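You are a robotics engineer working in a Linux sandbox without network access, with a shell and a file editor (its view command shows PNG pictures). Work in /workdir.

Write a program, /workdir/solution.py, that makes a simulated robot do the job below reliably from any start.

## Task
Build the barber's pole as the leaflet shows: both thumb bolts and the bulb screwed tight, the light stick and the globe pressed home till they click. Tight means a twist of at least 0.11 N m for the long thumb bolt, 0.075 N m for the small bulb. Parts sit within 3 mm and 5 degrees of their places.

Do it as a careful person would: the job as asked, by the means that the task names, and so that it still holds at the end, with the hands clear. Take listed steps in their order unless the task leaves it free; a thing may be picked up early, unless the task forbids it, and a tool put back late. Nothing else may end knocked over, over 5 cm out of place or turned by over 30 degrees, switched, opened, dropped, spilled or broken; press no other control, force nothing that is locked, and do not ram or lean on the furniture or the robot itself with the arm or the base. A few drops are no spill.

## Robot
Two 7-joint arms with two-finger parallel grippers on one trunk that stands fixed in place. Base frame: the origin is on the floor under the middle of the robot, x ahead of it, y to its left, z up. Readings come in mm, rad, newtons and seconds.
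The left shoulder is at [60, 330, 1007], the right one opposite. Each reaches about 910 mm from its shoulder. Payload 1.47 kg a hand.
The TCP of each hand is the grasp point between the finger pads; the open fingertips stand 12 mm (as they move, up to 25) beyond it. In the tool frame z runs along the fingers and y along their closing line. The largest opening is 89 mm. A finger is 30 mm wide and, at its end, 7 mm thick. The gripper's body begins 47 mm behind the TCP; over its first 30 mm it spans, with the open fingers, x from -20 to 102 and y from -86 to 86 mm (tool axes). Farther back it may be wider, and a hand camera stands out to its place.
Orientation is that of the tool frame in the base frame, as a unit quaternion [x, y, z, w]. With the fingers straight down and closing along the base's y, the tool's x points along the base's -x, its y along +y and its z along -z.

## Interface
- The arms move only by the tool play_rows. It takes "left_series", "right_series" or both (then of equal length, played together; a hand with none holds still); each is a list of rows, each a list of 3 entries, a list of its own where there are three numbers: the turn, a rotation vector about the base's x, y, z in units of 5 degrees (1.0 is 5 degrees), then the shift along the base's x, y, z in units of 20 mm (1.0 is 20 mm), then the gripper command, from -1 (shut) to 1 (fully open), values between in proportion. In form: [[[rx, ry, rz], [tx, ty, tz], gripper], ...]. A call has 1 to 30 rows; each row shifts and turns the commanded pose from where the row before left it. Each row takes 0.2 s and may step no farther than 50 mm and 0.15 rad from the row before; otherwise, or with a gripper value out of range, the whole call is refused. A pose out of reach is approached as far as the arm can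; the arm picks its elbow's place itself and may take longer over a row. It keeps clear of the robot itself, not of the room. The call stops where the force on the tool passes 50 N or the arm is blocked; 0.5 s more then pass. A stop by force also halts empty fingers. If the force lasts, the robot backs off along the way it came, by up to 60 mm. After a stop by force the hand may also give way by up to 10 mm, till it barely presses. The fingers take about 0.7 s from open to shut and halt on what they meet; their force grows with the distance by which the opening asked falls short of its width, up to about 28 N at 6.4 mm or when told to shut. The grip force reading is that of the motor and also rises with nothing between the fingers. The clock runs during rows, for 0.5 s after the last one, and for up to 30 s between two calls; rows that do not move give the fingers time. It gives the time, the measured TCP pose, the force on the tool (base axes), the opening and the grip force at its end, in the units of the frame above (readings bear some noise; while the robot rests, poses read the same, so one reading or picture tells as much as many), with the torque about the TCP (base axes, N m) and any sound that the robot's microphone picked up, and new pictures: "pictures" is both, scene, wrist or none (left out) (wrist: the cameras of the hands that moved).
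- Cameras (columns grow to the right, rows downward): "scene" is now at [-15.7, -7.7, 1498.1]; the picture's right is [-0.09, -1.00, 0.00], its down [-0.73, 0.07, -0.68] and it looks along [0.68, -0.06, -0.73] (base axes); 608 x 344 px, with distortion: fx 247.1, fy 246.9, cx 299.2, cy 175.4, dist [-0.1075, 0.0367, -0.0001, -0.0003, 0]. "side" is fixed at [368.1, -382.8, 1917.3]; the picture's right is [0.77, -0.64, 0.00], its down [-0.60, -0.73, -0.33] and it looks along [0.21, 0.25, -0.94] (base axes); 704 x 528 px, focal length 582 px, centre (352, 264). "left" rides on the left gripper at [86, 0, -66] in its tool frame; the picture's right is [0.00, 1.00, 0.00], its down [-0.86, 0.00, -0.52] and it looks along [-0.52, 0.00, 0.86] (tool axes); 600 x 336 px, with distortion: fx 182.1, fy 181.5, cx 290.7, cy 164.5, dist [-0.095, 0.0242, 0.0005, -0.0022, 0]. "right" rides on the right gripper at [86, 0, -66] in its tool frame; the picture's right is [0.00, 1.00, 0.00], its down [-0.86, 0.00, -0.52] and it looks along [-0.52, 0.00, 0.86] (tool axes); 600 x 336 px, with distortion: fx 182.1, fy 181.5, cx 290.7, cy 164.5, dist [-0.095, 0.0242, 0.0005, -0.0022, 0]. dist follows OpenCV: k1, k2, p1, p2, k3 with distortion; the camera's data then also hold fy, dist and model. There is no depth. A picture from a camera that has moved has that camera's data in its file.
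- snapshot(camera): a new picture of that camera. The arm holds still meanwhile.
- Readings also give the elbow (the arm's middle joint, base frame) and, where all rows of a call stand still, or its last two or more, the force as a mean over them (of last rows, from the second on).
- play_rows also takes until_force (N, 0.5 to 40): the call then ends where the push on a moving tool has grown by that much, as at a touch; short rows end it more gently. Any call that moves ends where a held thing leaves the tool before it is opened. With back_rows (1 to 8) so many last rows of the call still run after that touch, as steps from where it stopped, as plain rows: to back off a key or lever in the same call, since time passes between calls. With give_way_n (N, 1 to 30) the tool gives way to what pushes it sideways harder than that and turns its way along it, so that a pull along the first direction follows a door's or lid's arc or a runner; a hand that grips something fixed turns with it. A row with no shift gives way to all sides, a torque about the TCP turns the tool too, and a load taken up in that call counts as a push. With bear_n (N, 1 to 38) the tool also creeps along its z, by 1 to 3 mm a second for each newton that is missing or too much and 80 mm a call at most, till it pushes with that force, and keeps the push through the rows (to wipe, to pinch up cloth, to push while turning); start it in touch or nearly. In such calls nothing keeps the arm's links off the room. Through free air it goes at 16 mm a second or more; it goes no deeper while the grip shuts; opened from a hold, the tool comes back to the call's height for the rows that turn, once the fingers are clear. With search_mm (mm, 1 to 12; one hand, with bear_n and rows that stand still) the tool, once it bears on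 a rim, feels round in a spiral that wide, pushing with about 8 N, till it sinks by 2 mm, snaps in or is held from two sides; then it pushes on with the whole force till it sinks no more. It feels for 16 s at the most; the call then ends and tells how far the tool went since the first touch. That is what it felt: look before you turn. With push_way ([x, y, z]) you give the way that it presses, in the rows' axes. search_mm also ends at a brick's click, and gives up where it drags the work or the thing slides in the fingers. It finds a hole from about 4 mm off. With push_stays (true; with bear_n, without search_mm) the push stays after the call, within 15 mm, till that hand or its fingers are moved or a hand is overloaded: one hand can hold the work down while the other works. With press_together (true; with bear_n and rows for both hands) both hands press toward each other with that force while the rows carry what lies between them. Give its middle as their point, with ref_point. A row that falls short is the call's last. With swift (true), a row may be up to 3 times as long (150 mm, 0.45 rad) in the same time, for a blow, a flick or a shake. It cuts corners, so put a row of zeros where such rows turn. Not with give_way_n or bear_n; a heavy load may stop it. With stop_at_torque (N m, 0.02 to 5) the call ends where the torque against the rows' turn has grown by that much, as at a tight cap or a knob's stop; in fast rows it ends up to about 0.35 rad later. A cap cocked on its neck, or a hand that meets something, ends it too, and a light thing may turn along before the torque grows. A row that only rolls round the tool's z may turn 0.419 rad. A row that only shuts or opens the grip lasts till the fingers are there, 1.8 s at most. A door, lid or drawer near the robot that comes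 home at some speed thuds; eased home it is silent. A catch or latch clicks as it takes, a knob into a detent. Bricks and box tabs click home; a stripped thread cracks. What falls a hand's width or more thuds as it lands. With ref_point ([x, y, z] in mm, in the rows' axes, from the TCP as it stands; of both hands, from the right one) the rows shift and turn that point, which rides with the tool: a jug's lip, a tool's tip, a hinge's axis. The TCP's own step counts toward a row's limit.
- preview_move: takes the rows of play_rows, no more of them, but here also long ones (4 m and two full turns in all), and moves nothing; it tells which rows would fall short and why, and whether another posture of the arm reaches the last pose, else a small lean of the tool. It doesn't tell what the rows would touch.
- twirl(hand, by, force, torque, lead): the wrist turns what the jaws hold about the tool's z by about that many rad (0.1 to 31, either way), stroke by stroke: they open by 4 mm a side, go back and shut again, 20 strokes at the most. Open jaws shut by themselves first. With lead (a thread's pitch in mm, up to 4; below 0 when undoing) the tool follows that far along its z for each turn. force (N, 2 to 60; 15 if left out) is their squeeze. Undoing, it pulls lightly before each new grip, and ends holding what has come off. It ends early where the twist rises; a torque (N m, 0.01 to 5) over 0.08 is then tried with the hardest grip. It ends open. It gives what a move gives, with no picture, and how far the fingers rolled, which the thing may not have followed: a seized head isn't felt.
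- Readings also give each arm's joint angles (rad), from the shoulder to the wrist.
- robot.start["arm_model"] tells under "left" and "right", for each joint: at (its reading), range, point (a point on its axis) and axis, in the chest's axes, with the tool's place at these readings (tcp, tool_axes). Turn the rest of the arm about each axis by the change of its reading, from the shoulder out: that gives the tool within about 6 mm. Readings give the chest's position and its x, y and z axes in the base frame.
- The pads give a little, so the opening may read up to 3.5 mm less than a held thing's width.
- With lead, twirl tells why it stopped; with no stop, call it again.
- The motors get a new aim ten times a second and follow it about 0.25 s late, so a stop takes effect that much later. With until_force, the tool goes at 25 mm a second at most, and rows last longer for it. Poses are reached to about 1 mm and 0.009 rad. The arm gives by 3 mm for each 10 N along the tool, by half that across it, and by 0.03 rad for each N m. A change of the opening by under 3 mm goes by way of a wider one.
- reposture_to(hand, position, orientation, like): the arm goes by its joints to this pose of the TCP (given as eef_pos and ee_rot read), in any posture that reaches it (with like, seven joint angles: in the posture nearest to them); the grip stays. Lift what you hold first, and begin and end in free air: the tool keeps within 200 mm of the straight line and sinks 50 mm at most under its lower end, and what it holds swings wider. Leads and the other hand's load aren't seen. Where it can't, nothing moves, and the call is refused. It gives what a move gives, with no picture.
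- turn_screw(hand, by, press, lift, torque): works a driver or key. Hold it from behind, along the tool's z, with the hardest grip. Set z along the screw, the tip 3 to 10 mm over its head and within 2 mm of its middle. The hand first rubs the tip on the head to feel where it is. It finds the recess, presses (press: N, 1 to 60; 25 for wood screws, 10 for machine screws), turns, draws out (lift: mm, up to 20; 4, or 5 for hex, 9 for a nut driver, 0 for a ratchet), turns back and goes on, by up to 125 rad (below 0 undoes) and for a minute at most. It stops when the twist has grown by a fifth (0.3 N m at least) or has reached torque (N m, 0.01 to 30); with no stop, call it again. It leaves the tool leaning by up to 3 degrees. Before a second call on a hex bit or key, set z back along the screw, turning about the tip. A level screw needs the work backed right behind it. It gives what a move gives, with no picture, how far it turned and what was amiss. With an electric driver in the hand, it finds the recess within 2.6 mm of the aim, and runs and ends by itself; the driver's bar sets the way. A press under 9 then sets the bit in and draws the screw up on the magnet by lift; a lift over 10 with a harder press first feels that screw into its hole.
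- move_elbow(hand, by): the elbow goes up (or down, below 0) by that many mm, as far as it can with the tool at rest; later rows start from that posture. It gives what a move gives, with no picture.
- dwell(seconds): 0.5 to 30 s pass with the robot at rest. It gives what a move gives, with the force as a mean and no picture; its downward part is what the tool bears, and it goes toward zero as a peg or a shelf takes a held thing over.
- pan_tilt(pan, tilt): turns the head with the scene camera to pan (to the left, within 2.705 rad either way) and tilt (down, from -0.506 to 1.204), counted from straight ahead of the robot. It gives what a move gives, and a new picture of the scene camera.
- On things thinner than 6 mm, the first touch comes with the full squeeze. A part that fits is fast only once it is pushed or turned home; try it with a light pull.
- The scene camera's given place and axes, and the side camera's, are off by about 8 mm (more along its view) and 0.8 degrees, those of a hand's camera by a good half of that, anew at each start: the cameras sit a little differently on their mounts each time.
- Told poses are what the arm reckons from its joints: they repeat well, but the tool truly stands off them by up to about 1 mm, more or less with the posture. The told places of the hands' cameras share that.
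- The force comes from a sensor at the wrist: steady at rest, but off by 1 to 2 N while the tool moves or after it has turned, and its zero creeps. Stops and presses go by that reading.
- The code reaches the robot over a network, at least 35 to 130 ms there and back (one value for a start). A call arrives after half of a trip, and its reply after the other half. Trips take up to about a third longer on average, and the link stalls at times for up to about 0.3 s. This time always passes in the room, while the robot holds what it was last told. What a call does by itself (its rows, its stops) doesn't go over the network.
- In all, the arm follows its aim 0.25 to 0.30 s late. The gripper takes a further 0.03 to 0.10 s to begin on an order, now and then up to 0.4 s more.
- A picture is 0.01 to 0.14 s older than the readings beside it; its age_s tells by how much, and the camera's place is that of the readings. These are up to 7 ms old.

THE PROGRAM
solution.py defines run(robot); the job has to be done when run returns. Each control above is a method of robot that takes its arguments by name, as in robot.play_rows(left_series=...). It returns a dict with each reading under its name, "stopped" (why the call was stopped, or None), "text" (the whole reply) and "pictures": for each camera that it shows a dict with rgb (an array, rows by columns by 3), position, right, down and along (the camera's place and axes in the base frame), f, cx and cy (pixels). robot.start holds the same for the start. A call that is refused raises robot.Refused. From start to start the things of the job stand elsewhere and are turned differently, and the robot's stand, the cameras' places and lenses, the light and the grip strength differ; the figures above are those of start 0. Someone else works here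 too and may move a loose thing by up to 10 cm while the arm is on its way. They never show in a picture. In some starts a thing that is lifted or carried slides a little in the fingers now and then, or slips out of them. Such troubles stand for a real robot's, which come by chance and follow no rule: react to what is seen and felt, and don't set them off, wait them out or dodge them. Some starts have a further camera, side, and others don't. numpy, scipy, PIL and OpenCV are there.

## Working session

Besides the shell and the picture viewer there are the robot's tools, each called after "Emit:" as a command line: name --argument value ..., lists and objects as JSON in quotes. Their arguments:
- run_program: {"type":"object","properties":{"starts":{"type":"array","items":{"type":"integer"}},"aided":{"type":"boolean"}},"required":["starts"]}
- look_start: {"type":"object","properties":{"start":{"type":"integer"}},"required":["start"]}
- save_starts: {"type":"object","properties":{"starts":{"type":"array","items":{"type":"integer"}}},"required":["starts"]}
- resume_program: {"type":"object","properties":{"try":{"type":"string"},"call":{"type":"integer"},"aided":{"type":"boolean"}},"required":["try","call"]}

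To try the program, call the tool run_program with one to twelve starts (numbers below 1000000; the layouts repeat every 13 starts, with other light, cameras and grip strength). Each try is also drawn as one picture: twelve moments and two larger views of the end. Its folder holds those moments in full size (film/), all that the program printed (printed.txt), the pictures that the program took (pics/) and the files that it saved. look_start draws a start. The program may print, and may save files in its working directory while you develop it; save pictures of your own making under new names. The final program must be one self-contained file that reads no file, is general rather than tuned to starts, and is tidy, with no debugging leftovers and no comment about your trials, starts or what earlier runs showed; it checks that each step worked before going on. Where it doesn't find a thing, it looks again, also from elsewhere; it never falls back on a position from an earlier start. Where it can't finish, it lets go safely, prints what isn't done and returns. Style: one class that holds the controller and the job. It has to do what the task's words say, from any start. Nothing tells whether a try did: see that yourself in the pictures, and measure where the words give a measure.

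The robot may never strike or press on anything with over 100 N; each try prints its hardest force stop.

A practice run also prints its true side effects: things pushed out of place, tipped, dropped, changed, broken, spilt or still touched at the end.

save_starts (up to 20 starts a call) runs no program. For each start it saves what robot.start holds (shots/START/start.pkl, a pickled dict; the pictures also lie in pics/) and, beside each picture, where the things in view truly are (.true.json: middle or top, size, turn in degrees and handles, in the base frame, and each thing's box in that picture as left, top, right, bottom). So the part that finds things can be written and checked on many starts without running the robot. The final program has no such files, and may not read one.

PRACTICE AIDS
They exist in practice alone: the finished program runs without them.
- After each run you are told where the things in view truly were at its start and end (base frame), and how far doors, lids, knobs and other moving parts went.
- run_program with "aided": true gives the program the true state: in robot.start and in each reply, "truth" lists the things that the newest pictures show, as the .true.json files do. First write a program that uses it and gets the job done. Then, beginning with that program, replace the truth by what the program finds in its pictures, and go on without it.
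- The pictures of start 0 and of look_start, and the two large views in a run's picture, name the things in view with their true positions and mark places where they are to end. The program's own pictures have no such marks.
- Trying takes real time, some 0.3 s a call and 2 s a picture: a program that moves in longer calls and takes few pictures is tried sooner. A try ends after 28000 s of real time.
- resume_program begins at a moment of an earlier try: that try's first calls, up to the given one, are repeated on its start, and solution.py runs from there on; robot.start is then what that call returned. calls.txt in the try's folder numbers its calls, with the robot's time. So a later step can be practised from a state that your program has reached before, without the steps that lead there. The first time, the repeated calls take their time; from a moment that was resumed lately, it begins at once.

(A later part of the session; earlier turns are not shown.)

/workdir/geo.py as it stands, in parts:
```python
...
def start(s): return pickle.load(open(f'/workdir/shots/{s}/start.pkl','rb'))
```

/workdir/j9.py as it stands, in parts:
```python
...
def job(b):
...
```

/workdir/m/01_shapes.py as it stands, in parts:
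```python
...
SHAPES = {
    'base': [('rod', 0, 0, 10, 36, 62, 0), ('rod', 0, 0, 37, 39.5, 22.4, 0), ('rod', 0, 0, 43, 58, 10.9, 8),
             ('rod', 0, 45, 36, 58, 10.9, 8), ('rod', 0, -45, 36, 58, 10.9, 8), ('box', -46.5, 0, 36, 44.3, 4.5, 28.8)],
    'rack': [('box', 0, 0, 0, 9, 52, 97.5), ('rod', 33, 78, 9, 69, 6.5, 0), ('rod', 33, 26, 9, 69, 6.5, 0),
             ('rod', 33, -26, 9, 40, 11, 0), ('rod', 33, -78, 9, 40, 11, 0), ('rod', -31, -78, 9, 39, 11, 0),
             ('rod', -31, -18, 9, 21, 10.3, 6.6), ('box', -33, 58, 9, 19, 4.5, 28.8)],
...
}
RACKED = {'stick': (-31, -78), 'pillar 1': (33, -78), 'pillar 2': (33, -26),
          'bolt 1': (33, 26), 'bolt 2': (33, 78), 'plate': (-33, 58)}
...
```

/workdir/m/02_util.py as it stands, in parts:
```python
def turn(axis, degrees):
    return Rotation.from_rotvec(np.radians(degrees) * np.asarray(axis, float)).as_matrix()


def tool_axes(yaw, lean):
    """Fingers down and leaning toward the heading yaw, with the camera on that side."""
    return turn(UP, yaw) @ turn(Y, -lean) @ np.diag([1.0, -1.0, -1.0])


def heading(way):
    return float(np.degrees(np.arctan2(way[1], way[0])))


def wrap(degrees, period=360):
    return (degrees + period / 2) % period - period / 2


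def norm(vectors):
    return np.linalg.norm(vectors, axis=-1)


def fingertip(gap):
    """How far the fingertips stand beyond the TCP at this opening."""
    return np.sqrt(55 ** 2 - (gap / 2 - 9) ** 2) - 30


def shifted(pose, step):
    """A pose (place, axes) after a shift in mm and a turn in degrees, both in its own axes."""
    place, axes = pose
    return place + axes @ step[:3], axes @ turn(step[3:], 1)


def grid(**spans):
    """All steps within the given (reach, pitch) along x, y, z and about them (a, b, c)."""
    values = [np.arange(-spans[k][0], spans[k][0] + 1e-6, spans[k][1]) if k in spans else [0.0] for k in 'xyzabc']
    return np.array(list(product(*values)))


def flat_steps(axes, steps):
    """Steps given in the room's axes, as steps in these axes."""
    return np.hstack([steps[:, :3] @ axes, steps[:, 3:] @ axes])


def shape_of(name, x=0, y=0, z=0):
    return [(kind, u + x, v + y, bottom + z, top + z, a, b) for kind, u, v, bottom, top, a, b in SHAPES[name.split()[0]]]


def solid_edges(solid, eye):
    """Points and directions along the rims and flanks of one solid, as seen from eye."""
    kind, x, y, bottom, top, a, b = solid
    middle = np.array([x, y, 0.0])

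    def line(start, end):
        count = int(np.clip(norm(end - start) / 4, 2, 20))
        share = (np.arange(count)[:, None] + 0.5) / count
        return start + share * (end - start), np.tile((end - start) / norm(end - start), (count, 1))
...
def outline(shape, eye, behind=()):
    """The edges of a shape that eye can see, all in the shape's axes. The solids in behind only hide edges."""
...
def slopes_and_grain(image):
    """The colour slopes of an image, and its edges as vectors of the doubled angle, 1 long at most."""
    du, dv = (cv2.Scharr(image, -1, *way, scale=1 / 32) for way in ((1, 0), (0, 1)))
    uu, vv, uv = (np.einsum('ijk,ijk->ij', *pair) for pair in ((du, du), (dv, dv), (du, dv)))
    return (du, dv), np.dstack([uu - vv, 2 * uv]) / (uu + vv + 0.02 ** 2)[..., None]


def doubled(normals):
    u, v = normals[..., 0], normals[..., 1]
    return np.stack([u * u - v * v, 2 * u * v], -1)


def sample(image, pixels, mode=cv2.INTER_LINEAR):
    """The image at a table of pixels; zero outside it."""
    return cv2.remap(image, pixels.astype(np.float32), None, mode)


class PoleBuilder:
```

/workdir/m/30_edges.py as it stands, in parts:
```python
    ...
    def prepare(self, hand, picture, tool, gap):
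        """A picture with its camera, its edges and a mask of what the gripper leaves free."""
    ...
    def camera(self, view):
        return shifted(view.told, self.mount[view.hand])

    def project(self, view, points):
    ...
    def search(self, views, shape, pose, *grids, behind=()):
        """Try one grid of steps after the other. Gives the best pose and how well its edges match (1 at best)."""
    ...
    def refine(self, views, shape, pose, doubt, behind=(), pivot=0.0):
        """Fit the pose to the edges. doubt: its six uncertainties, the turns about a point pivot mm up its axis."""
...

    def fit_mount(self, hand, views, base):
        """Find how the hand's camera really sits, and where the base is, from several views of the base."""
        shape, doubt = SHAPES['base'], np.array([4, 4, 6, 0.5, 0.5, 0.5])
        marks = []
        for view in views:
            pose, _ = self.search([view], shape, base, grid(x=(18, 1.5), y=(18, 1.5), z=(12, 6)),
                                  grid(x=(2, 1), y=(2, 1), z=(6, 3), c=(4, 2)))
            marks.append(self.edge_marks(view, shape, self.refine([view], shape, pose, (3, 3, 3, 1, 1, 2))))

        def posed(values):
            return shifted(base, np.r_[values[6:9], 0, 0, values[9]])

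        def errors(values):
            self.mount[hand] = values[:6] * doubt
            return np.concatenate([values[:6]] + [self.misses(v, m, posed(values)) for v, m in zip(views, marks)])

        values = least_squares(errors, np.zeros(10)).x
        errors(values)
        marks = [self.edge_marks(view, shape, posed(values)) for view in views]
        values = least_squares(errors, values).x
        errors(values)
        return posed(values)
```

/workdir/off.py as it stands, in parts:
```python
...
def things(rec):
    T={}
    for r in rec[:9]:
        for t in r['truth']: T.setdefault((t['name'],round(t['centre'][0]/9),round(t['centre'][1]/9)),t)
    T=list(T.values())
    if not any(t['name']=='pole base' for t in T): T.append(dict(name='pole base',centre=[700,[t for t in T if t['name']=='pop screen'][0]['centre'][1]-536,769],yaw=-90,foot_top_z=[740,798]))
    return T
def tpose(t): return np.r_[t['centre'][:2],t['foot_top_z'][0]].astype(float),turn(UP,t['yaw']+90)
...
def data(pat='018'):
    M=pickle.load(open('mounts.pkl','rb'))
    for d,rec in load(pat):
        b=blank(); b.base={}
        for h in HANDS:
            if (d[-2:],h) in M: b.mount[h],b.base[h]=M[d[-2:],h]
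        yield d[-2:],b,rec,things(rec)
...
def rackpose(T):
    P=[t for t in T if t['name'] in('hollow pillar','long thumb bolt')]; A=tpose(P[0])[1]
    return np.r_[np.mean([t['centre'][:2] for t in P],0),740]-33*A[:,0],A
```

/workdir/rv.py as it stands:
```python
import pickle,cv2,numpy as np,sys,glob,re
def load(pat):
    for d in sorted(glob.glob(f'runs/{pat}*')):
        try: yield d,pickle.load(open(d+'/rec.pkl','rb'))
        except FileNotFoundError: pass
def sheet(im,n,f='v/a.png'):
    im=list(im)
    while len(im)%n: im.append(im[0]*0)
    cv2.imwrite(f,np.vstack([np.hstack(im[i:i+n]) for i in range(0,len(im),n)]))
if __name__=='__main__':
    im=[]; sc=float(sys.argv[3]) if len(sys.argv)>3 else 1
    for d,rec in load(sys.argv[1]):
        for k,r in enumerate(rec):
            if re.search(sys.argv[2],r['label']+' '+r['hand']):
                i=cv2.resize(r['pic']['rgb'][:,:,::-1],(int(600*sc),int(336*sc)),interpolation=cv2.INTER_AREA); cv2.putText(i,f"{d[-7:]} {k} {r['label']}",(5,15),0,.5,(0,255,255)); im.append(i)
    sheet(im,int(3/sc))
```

```bash
cd /workdir && cat > m/00_head.py <<'E'
"""Build the barber's pole: find the parts with the hand cameras, then fit them by sight and feel.

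Lengths are in mm and angles in degrees, but for joint angles. A pose is a pair (place, axes).
"""
from collections import namedtuple
from functools import cache
from itertools import product
from types import SimpleNamespace

import cv2
import numpy as np
from scipy.optimize import least_squares
from scipy.spatial.transform import Rotation

HANDS = ('left', 'right')
X, Y, UP = np.eye(3)
ROUGH_TABLE_HEIGHT = 740.0
CAMERA_IN_TOOL = np.array([86.0, 0.0, -66.0])
FULLY_OPEN = 89.0
CELL = 2.0
E
python - <<'E'
s=open('/workdir/m/01_shapes.py').read()
s=s[:s.index('RACKED =')]+'''
# Where the rack keeps its parts.
RACKED = {'stick': (-31, -78, 9), 'pillar 1': (33, -78, 9), 'pillar 2': (33, -26, 9),
          'bolt 1': (33, 26, 9), 'bolt 2': (33, 78, 9), 'plate': (-33, 58, 9)}

# A circle (radius, height) on each loose thing, and its colour against the table: log red, blue and brightness.
TINTS = {'base': (33, 36, 0.62, 0, -0.6), 'rack': (12, 9, 0.11, -0.23, 0.1), 'collar': (27.7, 14, 0.12, -0.38, -0.1),
         'drum': (17.7, 118, 0.03, 0, 0.2), 'ring': (13.5, 18, 0.15, -0.68, 0.2), 'bush': (13, 16, -0.3, 0.45, -0.3),
         'crown': (19, 22, 0, 0.02, -0.15), 'globe': (12, 40, 0.02, 0, 0.5), 'tube': (8, 75, -0.05, 0, -0.15),
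         'bulb': (4, 32, 0.06, -0.13, 0.5)}

# The leaflet's steps in their order.
# width, opening: of the fingers on the part and around it; hold: where they take it, above its foot;
# low: the lowest that they may come on it; lean: of the tool, if there is a choice;
# seat: where the part's foot comes to rest, in the base's axes; mouth: the height at which it first meets the pole;
# fall: how far it slides by itself, where the fingers can't follow.
Step = namedtuple('Step', 'width opening hold low lean seat mouth fall', defaults=[0])
STEPS = {
    'ring': Step(33, 60, 13, 5, 30, (0, 0, 43), 58),
    'stick': Step(14, 30, 117, 0, 30, (0, 0, 43), 63),
    'drum': Step(38, 64, 104, 0, 30, (0, 0, 48), 171),
    'bush': Step(38, 64, 11, 6, 30, (0, 0, 160), 171),
    'tube': Step(50, 76, 135, 0, 30, (0, 0, 36), 176),
    'collar': Step(59, 85, 9, 3, 55, (0, 0, 36), 186, 26),
    'pillar 1': Step(14, 28, 134, 0, 30, (0, 45, 44), 58),
    'pillar 2': Step(14, 28, 134, 0, 30, (0, -45, 44), 58),
    'crown': Step(23, 70, 31, 25, 30, (0, 0, 180), 186),
    'bolt 1': Step(20, 34, 160, 0, 30, (0, 45, 43), 195, 17),
    'bolt 2': Step(20, 34, 160, 0, 30, (0, -45, 43), 195, 17),
    'bulb': Step(22, 50, 30, 19, 30, (0, 0, 210), 218),
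    'globe': Step(56, 85, 37, 0, 30, (0, 0, 204), 248),
    'plate': Step(50, 70, 26, 11, 60, (-46.5, 0, 36), 44),
}
CLICKING = ('stick', 'globe')

# turns, sink: from resting to tight; tips: the fingertips' height on the part; tight: N m.
Thread = namedtuple('Thread', 'turns sink tips tight')
THREADS = {'bolt 1': Thread(4, 4, 161, 0.11), 'bolt 2': Thread(4, 4, 161, 0.11), 'bulb': Thread(2, 5, 19, 0.075)}
'''
open('/workdir/m/01_shapes.py','w').write(s)
E
cat j2.py; grep -n "hollow pillar" -A0 runs/007_start5/printed.txt | head -30; python rv.py 007_start5 'back|after hollow' 1
```

```text
def job(b):
    C=np.array([700,10,0.]); L,R='left','right'; Y=np.array([0,45,0.])
    b.pick(L,'top bush',25); b.bring(L,C+911*UP); b.seek(L,C,904); b.release(L)
    b.pick(L,'clear tube',28); b.bring(L,C+917*UP); b.down(L,100); b.seek(L,C,781); b.release(L)
    top=b.truth('clear tube')['foot_top_z'][1]
    b.pick(L,'brass collar',55); b.bring(L,C+top*UP); b.seek(L,C,top-10); b.down(L,90,2); b.rows(L,(0,0,4)); b.release(L); b.park(L)
    b.pick(R,'hollow pillar',28); b.bring(R,C-Y+798*UP,0); b.seek(R,C-Y,793); b.release(R,4)
    b.pick(R,'hollow pillar',35,1); b.bring(R,C+Y+798*UP,8); b.seek(R,C+Y,793); b.release(R,4); b.park(R)
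    top=b.truth('hollow pillar')['foot_top_z'][1]
    b.pick(L,'pole crown',28,yaw=20); b.bring(L,C+(top+2)*UP,20-57); b.down(L,20);b.down(L,10,6); b.release(L)
51:PICK hollow pillar [ 735.26 -300.17  890.03] 2.5298324305832467 115.72854511299681
--
54:    truth hollow pillar [739.0, -300.0, 820.0] yaw -80.0 tilt 0 [749.0, 891.0]
--
56:    truth hollow pillar [739.0, -300.0, 1016.0] yaw -80.0 tilt 0 [945.0, 1087.0]
--
61:    truth hollow pillar [701.0, -35.0, 873.0] yaw -82.0 tilt 0 [802.0, 944.0]
--
67:    truth hollow pillar [700.0, -35.0, 855.0] yaw -82.0 tilt 0 [784.0, 926.0]
--
69:    truth hollow pillar [700.0, -35.0, 855.0] yaw -82.0 tilt 0 [784.0, 926.0]
70:    truth hollow pillar [700.0, -35.0, 855.0] yaw -82.0 tilt 0 [784.0, 926.0]
71:PICK hollow pillar [ 744.43 -350.86  889.52] -1.7457750307814657 110.86349819576503
--
74:    truth hollow pillar [749.0, -351.0, 820.0] yaw -80.0 tilt 0 [749.0, 891.0]
--
76:    truth hollow pillar [749.0, -351.0, 1015.0] yaw -80.0 tilt 0 [944.0, 1086.0]
--
81:    truth hollow pillar [699.0, 55.0, 872.0] yaw -69.0 tilt 0 [801.0, 943.0]
--
83:    truth hollow pillar [700.0, 55.0, 855.0] yaw -69.0 tilt 0 [784.0, 926.0]
--
85:    truth hollow pillar [700.0, 55.0, 855.0] yaw -69.0 tilt 0 [784.0, 926.0]
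86:    truth hollow pillar [700.0, 55.0, 855.0] yaw -69.0 tilt 0 [784.0, 926.0]
```

View /workdir/v/a.png

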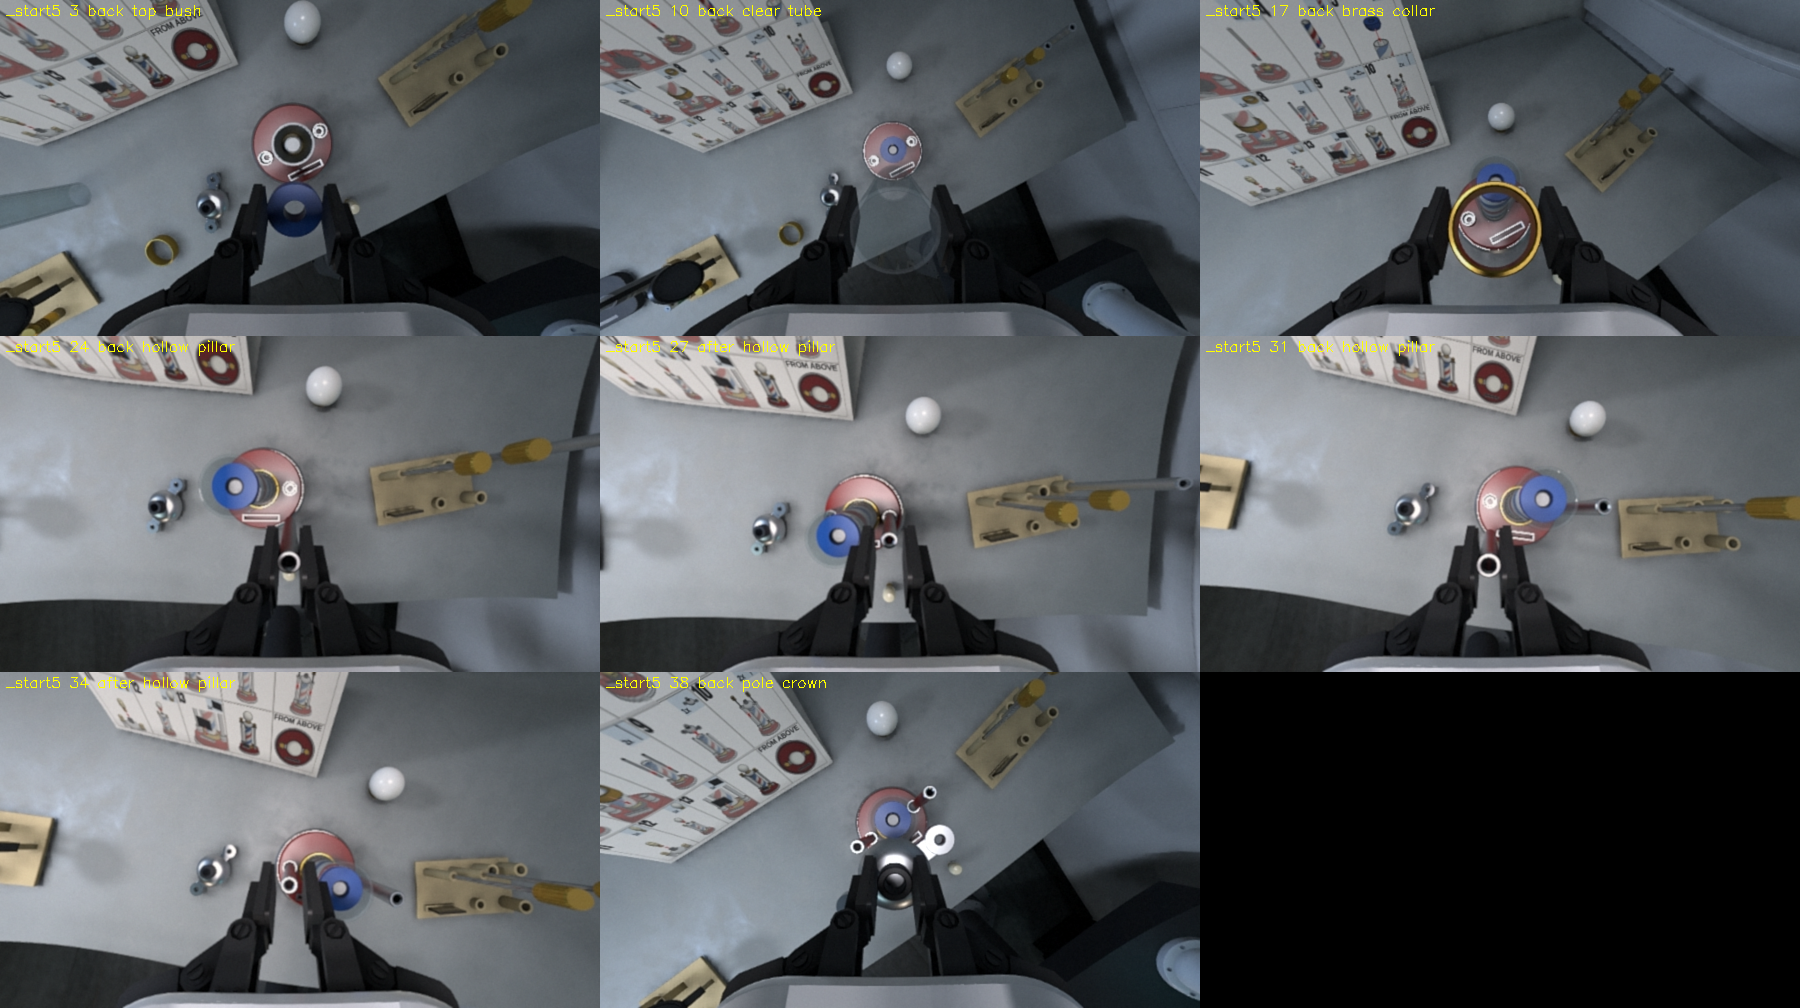

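```bash
cd /workdir && sed -i "s/186, 26)/186, 31)/" m/01_shapes.py && python - <<'E'
s=open('/workdir/m/02_util.py').read()
s=s.replace('''def grid(''','''def moved(pose, way):
    return pose[0] + way, pose[1]


def raised(pose, z):
    return moved(pose, max(0.0, z - pose[0][2]) * UP)


def chain(frame, pose):
    """A pose given in a frame, as a pose in the room."""
    return frame[0] + frame[1] @ pose[0], frame[1] @ pose[1]


def relative(frame, pose):
    """A pose in the room, as seen from a frame."""
    return (pose[0] - frame[0]) @ frame[1], frame[1].T @ pose[1]


def grid(''')
s=s.replace('''def solid_edges(''','''def height_of(name):
    return max(solid[4] for solid in shape_of(name))


def posts(shape, pose):
    """Upright cylinders (x, y, top, radius) that cover a shape."""
    place, axes = pose
    tipped = norm(axes[:2, 2])
    rows = []
    for kind, x, y, bottom, top, a, b in shape:
        if kind == 'box':
            line = np.linspace((x, y + a - b, top), (x, y - a + b, top), 7)
        else:
            line = np.linspace((x, y, top), (x, y, bottom), 1 + round(tipped * (top - bottom) / 8))
        rows += [(*(place + axes @ point + a * tipped * UP), a) for point in line]
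    return rows


@cache
def gripper_balls(gap):
    """Balls (x, y, z, radius) in the tool's axes that cover the fingers, their links, the body and the camera."""
    y, tip = gap / 2, fingertip(gap)
    bars = [((x, y + 4, tip - 4, 4), (x, y + 6, tip - 36, 6)) for x in (-10.5, 0, 10.5)]
    for x in (-8, 8):
        knuckle = (x, y + 28, tip - 63, 12)
        bars += [((x, y + 11, tip - 46, 10), knuckle), (knuckle, (x, 40, -95, 13))]
    bars += [((0, 15, -67, 20), (0, 25, -90, 22)), ((0, 15, -115, 38), (0, 0, -150, 42)),
             ((0, 0, -150, 44), (0, 0, -270, 48)), ((86, 0, -74, 17), (86, 25, -74, 17)),
             ((86, 10, -80, 20), (35, 10, -140, 22))]
    balls = np.vstack([np.linspace(*bar, 6) for bar in bars])
    return np.vstack([balls, balls * (1, -1, 1, 1)])


def solid_edges(''')
open('/workdir/m/02_util.py','w').write(s)
E
cat > m/10_motion.py <<'E'
    """The controller and the job.

    LookupError means that a part is not where it was thought to be, and its step begins anew.
    RuntimeError means that the job can't go on.
    """

    def __init__(self, robot):
        self.robot = robot
        self.now = robot.start
        self.arms = {hand: self.read_arm(hand) for hand in HANDS}
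        self.mount = {hand: np.zeros(6) for hand in HANDS}
        self.jaws = {hand: FULLY_OPEN for hand in HANDS}
        self.hand = HANDS[0]
        self.table = ROUGH_TABLE_HEIGHT
        self.things = {}
        self.clutter = []
        self.fitted = {}
        self.tightened = []
        self.held = None
        self.sounds = ''

    # ---------------------------------------------------------------- reach and room

    def read_arm(self, hand):
        model = {key: np.array(value, float) for key, value in self.now['arm_model'][hand].items()}
        chest = np.array(self.now['chest position']), np.array(self.now['chest axes']).T
        points = chest[0] + model['point'] @ chest[1].T
        low, high = (model['range'] + (0.06, -0.06)).T
        low[2], high[2] = -0.6, 0.6     # The elbow stays up, clear of the wall,
        low[3] = 0.72                   # and a little bent.
        return SimpleNamespace(at=model['at'], points=points, axes=model['axis'] @ chest[1].T, shoulder=points[0],
                               low=low, high=high, tool=self.tool(hand))

    def kinematics(self, hand, joints):
        """The tool's pose at these joint angles, and a point on each joint's axis with that axis."""
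        arm = self.arms[hand]
        frame, lines = (np.zeros(3), np.eye(3)), []
        turns = Rotation.from_rotvec(arm.axes * (joints - arm.at)[:, None]).as_matrix()
        for point, axis, swing in zip(arm.points, arm.axes, turns):
            lines.append(chain(frame, (point, axis)))
            frame = chain(frame, (point - swing @ point, swing))
        return chain(frame, arm.tool), np.array(lines)

    def posture(self, hand, pose):
        """Joint angles with the elbow up that reach this pose, or None."""
        arm = self.arms[hand]
        side, bearing = arm.axes[0][2], heading(pose[0] - arm.shoulder)
        roll = wrap(heading(pose[1][:, 1]) + 90 - bearing)
        joints = np.array([side * np.radians(bearing), 0.2, 0, 1.8, 0, 0.6, -side * np.radians(roll)])
        for _ in range(40):
            joints = joints.clip(arm.low, arm.high)
            (place, axes), lines = self.kinematics(hand, joints)
            miss = np.r_[(pose[0] - place) / 300, Rotation.from_matrix(pose[1] @ axes.T).as_rotvec()]
            if norm(miss) < 0.002:
                return joints
            effect = np.hstack([np.cross(lines[:, 1], place - lines[:, 0]) / 300, lines[:, 1]]).T
            ease = np.array([1, 1, 0.005, 1, 1, 1, 1])
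            for _ in range(2):
                step = ease * (effect.T @ np.linalg.solve(effect * ease @ effect.T + 1e-5 * np.eye(6), miss))
                ease = ease * ((joints + step).clip(arm.low, arm.high) != joints)
            joints = joints + step * min(1, 0.3 / (np.abs(step).max() + 1e-9))
        return None

    def reaches(self, hand, *poses):
        return all(self.posture(hand, pose) is not None for pose in poses)

    def bearing(self, hand, place):
        return heading(place - self.arms[hand].shoulder)

    def distance(self, hand, place):
        return norm((place - self.arms[hand].shoulder)[:2])

    def nearest_hand(self, place):
        return min(HANDS, key=lambda hand: self.distance(hand, place))

    def pole(self):
        """The shape of the pole as far as it is built."""
        return SHAPES['base'] + [solid for name, seat in self.fitted.items() for solid in shape_of(name, *seat)]

    def obstacles(self, but=None):
        rows = [row for name, pose in self.things.items() if name != but
                for row in posts(self.pole() if name == 'base' else shape_of(name), pose)]
        return np.array(rows + self.clutter).reshape(-1, 4)

    def clearance(self, pose, gap, obstacles):
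        """The least distance from the gripper to the obstacles; below 0 also where it would touch the table."""
        balls = gripper_balls(gap)
        centres = pose[0] + balls[:, :3] @ pose[1].T
        if (centres[:, 2] - balls[:, 3]).min() < self.table + 2:
            return -1.0
        aside = norm(centres[:, None, :2] - obstacles[:, :2]) - obstacles[:, 3]
        above = centres[:, 2:] - obstacles[:, 2]
        apart = np.where((aside > 0) & (above > 0), np.hypot(aside, above), np.maximum(aside, above))
        return (apart - balls[:, 3:]).min()

    def headroom(self, start, end):
        """The top of the highest thing along the way."""
        obstacles = self.obstacles()
        aside = norm(np.linspace(start, end, 20)[:, None, :2] - obstacles[:, :2]).min(0) - obstacles[:, 3]
        return obstacles[aside < 130, 2].max(initial=self.table)

    def cruise_height(self):
        return self.obstacles()[:, 2].max(initial=self.table + 180) + 80

    # ---------------------------------------------------------------- moving

    def call(self, control, **arguments):
        self.now = getattr(self.robot, control)(**arguments)
        self.sounds += str(self.now.get('heard') or '')
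        if self.held and self.gap() < STEPS[self.held.name].width - 8:
            name, self.things[self.held.name] = self.held.name, self.load()
            self.held = None
            raise LookupError(f'the {name} slipped from the fingers')

    def tool(self, hand=None):
        hand = hand or self.hand
        return np.array(self.now[f'{hand}_eef_pos']), Rotation.from_quat(self.now[f'{hand}_ee_rot']).as_matrix()

    def load(self):
        """The pose of the held part."""
        return chain(self.tool(), self.held.pose)

    def gap(self):
        return self.now[f'{self.hand}_finger_gap']

    def row(self, way=(0, 0, 0), swing=(0, 0, 0)):
        return [[float(a) / 5 for a in swing], [float(a) / 20 for a in way], 2 * self.jaws[self.hand] / FULLY_OPEN - 1]

    def play(self, rows, **options):
        """Play rows with the working hand. Tells whether they ran to their end."""
        self.call('play_rows', **{f'{self.hand}_series': rows}, **options)
        return not self.now['stopped']

    def shift(self, way, swing=(0, 0, 0), pace=30, **options):
        count = int(np.clip(np.ceil(max(norm(way) / pace, norm(swing) / 7)), 1, 30))
        return self.play([self.row(np.divide(way, count), np.divide(swing, count))] * count, **options)

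    def move(self, pose, **options):
        place, axes = self.tool()
        return self.shift(pose[0] - place, Rotation.from_matrix(pose[1] @ axes.T).as_rotvec(degrees=True), **options)

    def rise(self, z, **options):
        if z > self.tool()[0][2] + 3:
            self.move(raised(self.tool(), z), **options)

    def grip(self, gap):
        gap = float(min(gap, FULLY_OPEN))
        if gap != self.jaws[self.hand]:
            self.jaws[self.hand] = gap
            self.play([self.row()])

    def swing_to(self, pose):
        """Go through free air by the joints, which also brings the elbow back up."""
        joints = self.posture(self.hand, pose)
        if joints is not None:
            try:
                return self.call('reposture_to', hand=self.hand, position=pose[0].tolist(), like=joints.tolist(),
                                 orientation=Rotation.from_matrix(pose[1]).as_quat().tolist())
            except self.robot.Refused:
                pass
        self.move(pose, pace=40)

    def park(self):
        self.rise(self.cruise_height())
        self.swing_to((self.arms[self.hand].shoulder + (450, 0, 80), tool_axes(0, 25)))

    def travel(self, hand, pose):
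        """Bring an empty hand over a pose, above all things; the other hand makes room."""
        if hand != self.hand:
            self.park()
            self.hand = hand
        self.rise(self.cruise_height())
        self.swing_to(raised(pose, self.cruise_height()))

    def look(self):
        picture = self.robot.snapshot(camera=self.hand)['pictures'][self.hand]
        return self.prepare(self.hand, picture, self.tool(), self.gap())

    def look_from(self, eye, hand=None, yaw=0, roll=0, lean=None):
        """A list of the view down from this place; empty where the camera can't safely get there."""
        hand = hand or self.nearest_hand(eye)
        lean = lean or np.clip((self.distance(hand, eye) - 150) / 13, 12, 36)
        axes = tool_axes(self.bearing(hand, eye) + yaw, lean)
        pose = eye - axes @ CAMERA_IN_TOOL, axes @ turn(UP, roll)
        high = raised(pose, self.cruise_height())
        low = pose[0][2] < high[0][2]
        if not self.reaches(hand, pose, high) or (low and self.clearance(pose, FULLY_OPEN, self.obstacles()) < 15):
            return []
        self.travel(hand, pose)
        self.grip(FULLY_OPEN)
        if low:
            self.move(pose)
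        return [self.look()]
E
cat > m/40_survey.py <<'E'

    # ---------------------------------------------------------------- finding things on the table

    @staticmethod
    def chart(views, corners):
        """A map of the table that takes in these corners, to be filled from these views."""
        spans = zip(np.min(corners, 0)[:2], np.max(corners, 0)[:2])
        return SimpleNamespace(views=views, layers={},
                               cells=np.dstack(np.meshgrid(*(np.arange(*span, CELL) for span in spans))))

    def flatten(self, chart, view, z):
        """A view as if all of it lay at height z, and how much each cell of that counts."""
        points = np.dstack([chart.cells, np.full(chart.cells.shape[:2], z)])
        pixels = self.project(view, points)
        sight = self.camera(view)[0] - points
        return sample(view.image, pixels), sample(view.free, pixels) * (sight[..., 2] / norm(sight)).clip(0) ** 4

    def layer(self, chart, z):
        """The edges on which the views agree at height z."""
        if z not in chart.layers:
            total, weight = 0.0, 0.15
            for view in chart.views:
                image, counts = self.flatten(chart, view, z)
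                total, weight = total + slopes_and_grain(image)[1] * counts[..., None], weight + counts[..., None]
            chart.layers[z] = np.float32(total / weight)
        return chart.layers[z]

    def tint(self, views, name, pose):
        """How well the colour at this pose suits the thing, from 0 to 1."""
        if name not in TINTS:
            return 1.0
        radius, height, *hue, brightness = TINTS[name]
        circle = np.array([turn(UP, angle) @ X for angle in range(0, 360, 20)])
        spots = pose[0] + (radius * circle + height * UP) @ pose[1].T
        around = pose[0] + (1.7 * max(solid[5] for solid in SHAPES[name]) + 15) * circle
        colours = []
        for view in views:
            inner, outer = self.project(view, np.array([[spots], [around]]))
            if sample(view.free, inner).min() > 0.9:
                colours.append(np.log(sample(view.image, inner)[0].mean(0) + 0.03)
                               - np.log(np.percentile(sample(view.image, outer)[0], 60, axis=0) + 0.03))
        if not colours:
            return 0.0
        red, green, blue = np.median([colour - colour[1] * np.array([1, 0, 1]) for colour in colours], axis=0)
        off = norm((red, blue) - np.outer(np.linspace(0.6, 1.7, 12), hue)).min() / (0.05 + 0.3 * norm(hue))
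        return float(np.exp(-0.5 * (off ** 2 + (max(0, abs(green - brightness) - 0.3) / 0.5) ** 2)))

    def scan(self, chart, name, stances):
        """The best score and pose of a thing on a chart. A stance is (height of its foot over the table, axes)."""
        shape = shape_of(name)
        if name == 'rack':
            shape += [solid for part, spot in RACKED.items() for solid in shape_of(part, *spot)]
        best = np.zeros(chart.cells.shape[:2], np.float32)
        which = np.zeros(best.shape, int)
        for number, (height, axes) in enumerate(stances):
            points, ways = (part @ axes.T for part in outline(shape, 5000 * axes[2]))
            spots = (points[:, :2] / CELL).round().astype(int)
            reach = np.abs(spots).max()
            levels = self.table + 5 * ((points[:, 2] + height) / 5).round()
            score = 0.0
            for z in np.unique(levels):
                kernel = np.zeros((2 * reach + 1, 2 * reach + 1, 2), np.float32)
                np.add.at(kernel, tuple(spots[levels == z, ::-1].T + reach), -doubled(ways[levels == z]) / len(points))
                score += sum(cv2.filter2D(self.layer(chart, z)[..., k], -1, kernel[..., k]) for k in (0, 1))
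            which[score > best] = number
            best = np.maximum(best, score)
        for x, y, _, radius in self.obstacles(but=name):
            best[norm(chart.cells - (x, y)) < radius + 5] = 0
        found = []
        for _ in range(8):
            cell = np.unravel_index(best.argmax(), best.shape)
            height, axes = stances[which[cell]]
            place = np.r_[chart.cells[cell], self.table + height]
            views = sorted(chart.views, key=lambda view: norm(view.told[0] - place))[:6]
            steps = flat_steps(axes, grid(x=(3, 1.5), y=(3, 1.5), c=(4 * (len(stances) > 1), 2)))
            pose, score = self.search(views, shape, (place, axes), steps)
            found.append((score * self.tint(views, name, pose), pose))
            best[norm(chart.cells - place[:2]) < 25] = 0
        return max(found, key=lambda item: item[0])

    @staticmethod
    def standing(name, yaw):
        """The stances of an upright thing whose back is roughly toward yaw."""
        yaws = np.arange(-90, 90, 5) if name in ('base', 'rack', 'crown') else [0]
        return [(0.0, turn(UP, yaw + more)) for more in yaws]

    def find_clutter(self, chart):
        """Other coloured things on the table, such as another job's board, count as tall obstacles."""
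        total, weight = 0.0, 0.05
        for view in chart.views:
            image, counts = self.flatten(chart, view, self.table + 10)
            warmth = np.log((image[..., 0] + 0.05) / (image[..., 2] + 0.05))
            if (counts > 0.3).any():
                total, weight = total + counts * (warmth - np.median(warmth[counts > 0.3]) > 0.2), weight + counts
        warm = cv2.blur(np.float32(total / weight > 0.4), (25, 25)) > 0.55
        warm[self.in_base_axes(chart.cells)[..., 0] > 150] = False
        for x, y, _, radius in self.obstacles():
            warm[norm(chart.cells - (x, y)) < radius + 25] = False
        self.clutter = [(x, y, self.table + 170, 20) for x, y in chart.cells[::8, ::8][warm[::8, ::8]]]

    def in_base_axes(self, spots):
        place, axes = self.things['base']
        return (spots - place[:2]) @ axes[:2, :2]

    def by_base(self, *offset):
        place, axes = self.things['base']
        return place + axes @ offset

    def find_base(self):
        for rise, yaw in ((0, 0), (80, -35), (80, 35)):
            found = []
            for self.hand in HANDS:
                self.rise(self.table + 320)
                self.grip(FULLY_OPEN)
                self.swing_to((self.arms[self.hand].shoulder + (450, 0, 80 + rise), tool_axes(yaw, 25)))
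                chart = self.chart([self.look()], self.tool()[0] + [(-300, -500, 0), (450, 500, 0)])
                found.append(self.scan(chart, 'base', self.standing('base', 0)))
            score, pose = max(found, key=lambda item: item[0])
            if score > 0.25:
                self.things['base'] = pose
                views = self.look_from(pose[0] + (-80, 0, 370)) + self.look_from(pose[0] + (0, 0, 370))
                chart = self.chart(views, [pose[0] - 120, pose[0] + 120])
                score, self.things['base'] = self.scan(chart, 'base', self.standing('base', 0)) if views else (0, pose)
                if score > 0.15:
                    return
        raise RuntimeError('the base is not to be seen')

    def survey(self, height=360, ahead=0):
        """A chart of the table around the base."""
        spots = [(0, -330), (-130, -280), (-10, -150), (-130, -80), (-130, 80), (-10, 150), (-130, 280), (0, 380)]
        eyes = [self.by_base(x + ahead, y, height) for x, y in spots]
        eyes.sort(key=lambda eye: self.nearest_hand(eye) != self.hand)
        views = [view for eye in eyes for view in self.look_from(eye)]
        return self.chart(views, [self.by_base(x, y, 0) for x in (-230, 300) for y in (-560, 660)])

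    def find_everything(self):
        """Find the base, learn from it how the cameras sit, and map the parts."""
        self.find_base()
        hands = [hand for hand in HANDS if self.distance(hand, self.things['base'][0]) < 820]
        views = {}
        for hand in sorted(hands, key=lambda hand: hand != self.hand):
            views[hand] = [view for roll in (-70, 0, 70)
                           for view in self.look_from(self.by_base(-20, 0, 320), hand, roll=roll, lean=22)]
            views[hand] += self.look_from(self.by_base(0, 0, 330), hand, lean=50)
            self.things['base'] = self.fit_mount(hand, views[hand], self.things['base'], 1.0)
        for height, ahead in ((360, 0), (420, 50), (340, -40)):
            chart = self.survey(height, ahead)
            for name in [name for name in TINTS if name not in self.things]:
                score, pose = self.scan(chart, name, self.standing(name, heading(self.things['base'][1][:, 0])))
                if score > 0.33:
                    self.things[name] = pose
                if name == 'rack':
                    self.find_clutter(chart)
            if len(self.things) == len(TINTS):
                break
        else:
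            raise RuntimeError('not to be seen: ' + ', '.join(name for name in TINTS if name not in self.things))
        for name, spot in RACKED.items():
            self.things[name] = chain(self.things['rack'], (np.array(spot), np.eye(3)))
        for hand in sorted(hands, key=lambda hand: hand != self.hand):
            for yaw, lean in ((-45, 31), (45, 31), (0, 31), (0, 55)):
                views[hand] += (self.look_from(self.by_base(0, 0, 210), hand, yaw, lean=lean)
                                or self.look_from(self.by_base(0, 0, 260), hand, yaw, lean=lean))
            self.things['base'] = self.fit_mount(hand, views[hand], self.things['base'], 5.0)
        self.table = self.things['base'][0][2]
E
python - <<'E'
s=open('/workdir/m/30_edges.py').read()
s=s.replace("def fit_mount(self, hand, views, base):","def fit_mount(self, hand, views, base, height_doubt):")
s=s.replace("return shifted(base, np.r_[values[6:9], 0, 0, values[9]])","return shifted(base, np.r_[values[6:9] * (1, 1, height_doubt / 10), 0, 0, values[9]])")
s=s.replace("np.concatenate([values[:6]] + [self.misses","np.concatenate([values[:6], values[8:9]] + [self.misses")
open('/workdir/m/30_edges.py','w').write(s)
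E
cat > m/50_job.py <<'E'

    def relocate(self, name):
        """Look for a part that is not where it was, first nearby and then all over the table."""
        last = np.r_[self.things.pop(name)[0][:2], self.table]
        back = -turn(UP, self.bearing(self.nearest_hand(last), last))
        views = [view for x, y in ((130, 0), (30, 70), (30, -70))
                 for view in self.look_from(last + back @ (x, y, 0) + (self.cruise_height() - self.table + 90) * UP)]
        for chart in (lambda: self.chart(views, [last - 220, last + 220]), self.survey):
            score, pose = self.scan(chart(), name, self.standing(name, 0))
            if score > 0.36:
                self.things[name] = pose
                return
        raise RuntimeError(f'the {name} is not to be seen')

    # ---------------------------------------------------------------- choosing a grasp

    @staticmethod
    def grasp(name, yaw, lean):
        """The tool's pose in the part's own axes, with the part's axis through the middle of the pads."""
        step, axes = STEPS[name], tool_axes(yaw, lean)
        overhang = 17 * abs(axes[2, 2]) + 15 * abs(axes[2, 0]) + 1
        return max(step.hold, step.low + overhang) * UP - (fingertip(step.width) - 17) * axes[:, 2], axes

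    def seat(self, name, height=None):
        """The part's pose on the pole, or over that with its foot at this height on the base."""
        x, y, z = STEPS[name].seat
        return self.by_base(x, y, height or z), self.things['base'][1]

    def lookout(self, name, over):
        """From the tool's pose over the mouth: a pose further back, from which the camera sees the mouth."""
        way = over[1][:, 2] * (1, 1, 0)
        return moved(over, 22 * UP - (45 + STEPS[name].opening / 4) * way / norm(way))

    def plan(self, name):
        """The hand, lean and yaws with which the part is best taken and fitted."""
        step, part = STEPS[name], self.things[name]
        obstacles = self.obstacles(but=name)
        high = max(self.cruise_height(), self.headroom(part[0], self.seat(name)[0]) + 25 + max(step.hold, 35))

        def rated(hand, pose, gap, *more):
            askew = abs(wrap(heading(pose[1][:, 2]) - self.bearing(hand, pose[0]))) * norm(pose[1][:2, 2])
            if askew > 50 or abs(pose[1][2, 1]) > 0.15:
                return None
            room = min(self.clearance(each, gap, obstacles) for each in (pose, *more))
            return (askew / 15 + max(0, 14 - room) / 3, (pose, raised(pose, high))) if room > 1.5 else None

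        options = []
        leans = [-22, -16, -12, 60, 65] if name == 'plate' else range(15, 60, 5)
        for hand, lean in product(HANDS, leans):
            far = max(self.distance(hand, part[0]), self.distance(hand, self.seat(name)[0]))
            if far > 950 or not self.mount[hand].any():
                continue
            takes, puts = {}, {}
            for yaw in [180 * (lean < 0)] if name == 'plate' else range(0, 360, 10):
                grasp = self.grasp(name, yaw, lean)
                takes[yaw] = rated(hand, chain(part, grasp), step.opening)
                puts[yaw] = rated(hand, chain(self.seat(name, step.seat[2] + step.fall), grasp), step.width + 5,
                                  self.lookout(name, chain(self.seat(name, step.mouth), grasp)))
            cost = abs(lean - step.lean) / 8 + (far + self.distance(hand, part[0])) / 200
            options += [(cost + takes[take][0] + puts[put][0], hand, lean, take, put, takes[take][1], puts[put][1])
                        for take, put in product(takes, puts)
                        if takes[take] and puts[put] and (name != 'crown' or (take - put) % 180 == 0)]
        reached = {}
        for _, hand, lean, take, put, *ends in sorted(options, key=lambda option: option[0]):
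            for poses in ends:
                if id(poses) not in reached:
                    reached[id(poses)] = self.reaches(hand, *poses)
            if all(reached[id(poses)] for poses in ends):
                return SimpleNamespace(hand=hand, take=self.grasp(name, take, lean), put=self.grasp(name, put, lean))
        raise RuntimeError(f'there is no way to take the {name}')

    # ---------------------------------------------------------------- taking a part

    def sight(self, name, reach):
        """Measure a part where it stands, from a new picture."""
        view, shape, pose = self.look(), shape_of(name), self.things[name]
        turns = 3 * (name in ('crown', 'plate'))
        pose, score = self.search([view], shape, pose, grid(x=(reach, 1), y=(reach, 1), c=(turns, 3)),
                                  grid(x=(1, 0.5), y=(1, 0.5), c=(turns, 1)))
        self.note('sight', name, score, pose)
        if score < 0.3:
            raise LookupError(f'the {name} is not where it was')
        tilt = 0.5 * (name in RACKED)
        self.things[name] = self.refine([view], shape, pose, (1, 1, 0, tilt, tilt, turns), pivot=height_of(name))
        return self.things[name]

    def take(self, name, plan):
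        step = STEPS[name]

        def grasp():
            place, axes = self.things[name]
            level = turn(UP, heading(axes[:, 0]))
            return chain((place + step.hold * (axes[:, 2] - UP), level), plan.take)

        self.travel(plan.hand, moved(grasp(), 55 * UP))
        self.grip(max(step.opening, 60))
        self.move(moved(grasp(), 55 * UP))
        self.sight(name, 12)
        self.grip(step.opening)
        self.move(moved(grasp(), 30 * UP))
        seen = self.things[name][0]
        if not self.move(grasp(), pace=5, until_force=4) or norm(self.sight(name, 6)[0] - seen) > 4:
            raise LookupError(f'the {name} is not between the fingers')
        self.grip(0)
        if abs(self.gap() + 1.5 - step.width) > 4.5:
            self.grip(step.opening)
            raise LookupError(f'the fingers did not close on the {name}')
        pose = relative(self.tool(), self.things.pop(name))
        self.held = SimpleNamespace(name=name, pose=moved(pose, -chain(pose, (step.hold * UP, UP))[0][1] * Y), bias=0.0)
        self.check_hold()
        self.held.bias = relative(pose, self.held.pose)[0][2]
        self.held.pose = moved(self.held.pose, -self.held.bias * self.held.pose[1][:, 2])
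        self.shift((75 if name in RACKED else 30) * UP, pace=8)

    def check_hold(self):
        """Measure how the part sits in the fingers, from a new picture. Gives that view."""
        view, name = self.look(), self.held.name
        shape, turns = shape_of(name), 2 * (name in ('crown', 'plate'))
        pose = moved(self.load(), self.held.bias * self.load()[1][:, 2])
        pose, score = self.search([view], shape, pose, grid(x=(3, 0.5), y=(3, 0.5), z=(6, 2)))
        pose = self.refine([view], shape, pose, (1, 1, 2, 0.5, 0.5, turns), pivot=height_of(name))
        self.note('hold', name, score, pose)
        self.held.pose = relative(self.tool(), moved(pose, -self.held.bias * pose[1][:, 2]))
        return view

    # ---------------------------------------------------------------- fitting a part

    def sight_pole(self, view, behind=()):
        """Measure where the pole stands now."""
        pose, score = self.search([view], self.pole(), self.things['base'], grid(x=(9, 1), y=(9, 1)),
                                  grid(x=(1, 0.5), y=(1, 0.5), c=(6, 1.5)), behind=behind)
        self.note('pole', 'base', score, pose, self.pole(), behind)
        self.things['base'] = self.refine([view], self.pole(), pose, (1, 1, 0, 0, 0, 1), behind)

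    def aim(self, name):
        """The tool's pose that holds the part's foot just at its mouth, from a picture of both."""
        step = STEPS[name]
        view = self.check_hold()
        behind = shape_of(name, *relative(self.things['base'], self.load())[0])[:2]
        self.sight_pole(view, behind)
        reach = 50 if name == 'crown' else 5
        mouth = [solid for solid in self.pole()
                 if abs(solid[4] - step.mouth) < 11 and norm(np.subtract(solid[1:3], step.seat[:2])) < reach]
        frame = self.refine([view], mouth, self.things['base'], (0.6, 0.6, 0, 0, 0, name == 'crown'), self.pole() + behind)
        self.note('mouth', 'base', 0, frame, mouth, self.pole() + behind)
        target = chain(frame, (np.r_[step.seat[:2], step.mouth], np.eye(3)))
        axes = self.load()[1]
        swing = np.degrees(np.cross(axes[:, 2], UP))
        if name in ('crown', 'plate'):
            swing[2] = wrap(heading(target[1][:, 0]) - heading(axes[:, 0]), 180)
        axes = turn(swing, 1) @ self.tool()[1]
        return target[0] - axes @ self.held.pose[0], axes

    def carry(self, name, plan):
        goal = self.lookout(name, chain(self.seat(name, STEPS[name].mouth), plan.put))
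        high = self.headroom(self.tool()[0], goal[0]) + 25 + max(norm(self.held.pose[0]), 25)
        self.rise(high)
        self.move(raised(goal, high))
        self.move(goal)

    def foot_height(self):
        return self.load()[0][2] - self.things['base'][0][2]

    def lower(self, depth, force=3, **options):
        """Lower the held part till it touches. Gives how far it went."""
        before = self.foot_height()
        while self.shift(-min(depth - (before - self.foot_height()), 110) * UP, pace=4, until_force=force, **options):
            if before - self.foot_height() > depth - 2:
                break
        return before - self.foot_height()

    def feel_in(self, name, over):
        """Bring the part down from over its mouth; where it catches, try a little to each side."""
        step = STEPS[name]
        home = step.seat[2] + step.fall
        beyond = 0 if step.fall else 3
        self.move(moved(over, 20 * UP))
        for height in (14, 9, 4):
            self.shift((over[0] + height * UP - self.tool()[0]) * (0.5, 0.5, 1))
        self.lower(self.foot_height() - home + beyond)
        for _ in range(4):
            if step.fall and home + 8 < self.foot_height() < step.mouth - 5:
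                self.lower(self.foot_height() - home, 4, give_way_n=1)
            if self.foot_height() < home + (8 if step.fall else 3):
                return True
            place, caught = self.tool()[0], self.foot_height()
            yaw = heading(over[1][:, 2])
            for radius, angle in [(1.1, a) for a in (0, 180, 60, 240, 120, 300)] + [(2.2, a) for a in range(0, 360, 36)]:
                self.shift(2.5 * UP)
                self.shift((place + radius * turn(UP, yaw + angle) @ X - self.tool()[0]) * (1, 1, 0))
                self.lower(self.foot_height() - home + beyond)
                if self.foot_height() < caught - 2:
                    break
            else:
                return False
        return self.foot_height() < home + (8 if step.fall else 3)

    def press_home(self):
        """Press harder and harder till the part clicks."""
        for force in (6, 10, 15, 20, 26):
            if 'snap' in self.sounds or 'click' in self.sounds:
                return True
            self.shift(-12 * UP, pace=1, until_force=force)
        return 'snap' in self.sounds or 'click' in self.sounds

    def let_go(self):
        name, self.held = self.held.name, None
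        self.grip(STEPS[name].width + 5)
        self.shift(45 * UP, pace=8)

    def fit(self, name):
        """Take one part to its place on the pole."""
        plan = self.plan(name)
        self.take(name, plan)
        self.carry(name, plan)
        for _ in range(3):
            over = self.aim(name)
            self.sounds = ''
            if self.feel_in(name, over) and (name not in CLICKING or self.press_home()):
                self.let_go()
                self.fitted[name] = STEPS[name].seat
                return
            self.rise(over[0][2] + 22, pace=8)
            self.move(self.lookout(name, over))
        raise RuntimeError(f'the {name} does not go into its place')

    # ---------------------------------------------------------------- screwing

    def roll(self, degrees, gap):
        """Set the fingers, then turn about the tool's own axis; clockwise from above is positive."""
        self.jaws[self.hand] = gap
        count = int(abs(degrees) // 23) + 1
        self.play([self.row()] + [self.row(swing=self.tool()[1][:, 2] * degrees / count)] * count)

    def twist(self, axis):
        """The torque against a clockwise turn about the upright line through axis."""
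        lever = np.cross(self.tool()[0] - axis, self.now[f'{self.hand}_force']) / 1000
        return self.now[f'{self.hand}_torque'][2] + lever[2]

    def screw(self, name):
        """Spin the part down with a light grip that slips at the end, then tighten it with a hard one."""
        thread, width = THREADS[name], STEPS[name].width
        tips = self.fitted[name][2] + thread.tips
        hand = self.nearest_hand(self.seat(name)[0])

        def station(axis, lean):
            axes = tool_axes(self.bearing(hand, axis), lean)
            return axis + 6 * UP - (fingertip(width) - 6) * axes[:, 2], axes

        axis = self.seat(name, tips)[0]
        lean = next((lean for lean in range(20) if self.reaches(hand, moved(station(axis, lean), 12 * UP))), 20)
        above = moved(station(axis, 30), 55 * UP)
        self.travel(hand, above)
        self.grip(width + 26)
        self.move(above)
        view = self.look()
        self.sight_pole(view)
        head = shape_of(name, *self.fitted[name])[1:]
        frame, score = self.search([view], head, self.things['base'], grid(x=(3, 0.5), y=(3, 0.5)))
        self.note('head', 'base', score, frame, head)
        axis = chain(frame, (np.r_[self.fitted[name][:2], tips], UP))[0]
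        self.grip(width + 10)
        self.move(moved(station(axis, lean), 20 * UP))
        self.move(station(axis, lean), pace=8)
        for degrees in (-90, -47):
            self.jaws[hand] = width - 2.5
            self.play([self.row()] * 4, give_way_n=1)
            self.roll(degrees, width + 8)
        strokes = int(thread.turns * 360 / 274) + 1
        for _ in range(5):
            for stroke in range(strokes):
                self.roll(274, width - 3)
                self.roll(-274 if stroke < strokes - 1 else -155, width + 8)
            slack = self.twist(axis)
            self.grip(0)
            turned = 0
            while turned < 24 and self.twist(axis) - slack < 1.45 * thread.tight:
                self.shift((0, 0, 0), -2 * UP)
                turned += 2
            if self.twist(axis) - slack > 1.2 * thread.tight:
                break
            self.roll(-119 - turned, width + 8)
            strokes = 1
        else:
            self.grip(width + 8)
            raise RuntimeError(f'the {name} does not come tight')
        self.grip(width + 8)
        self.shift(20 * UP, pace=8)
        self.move(above)
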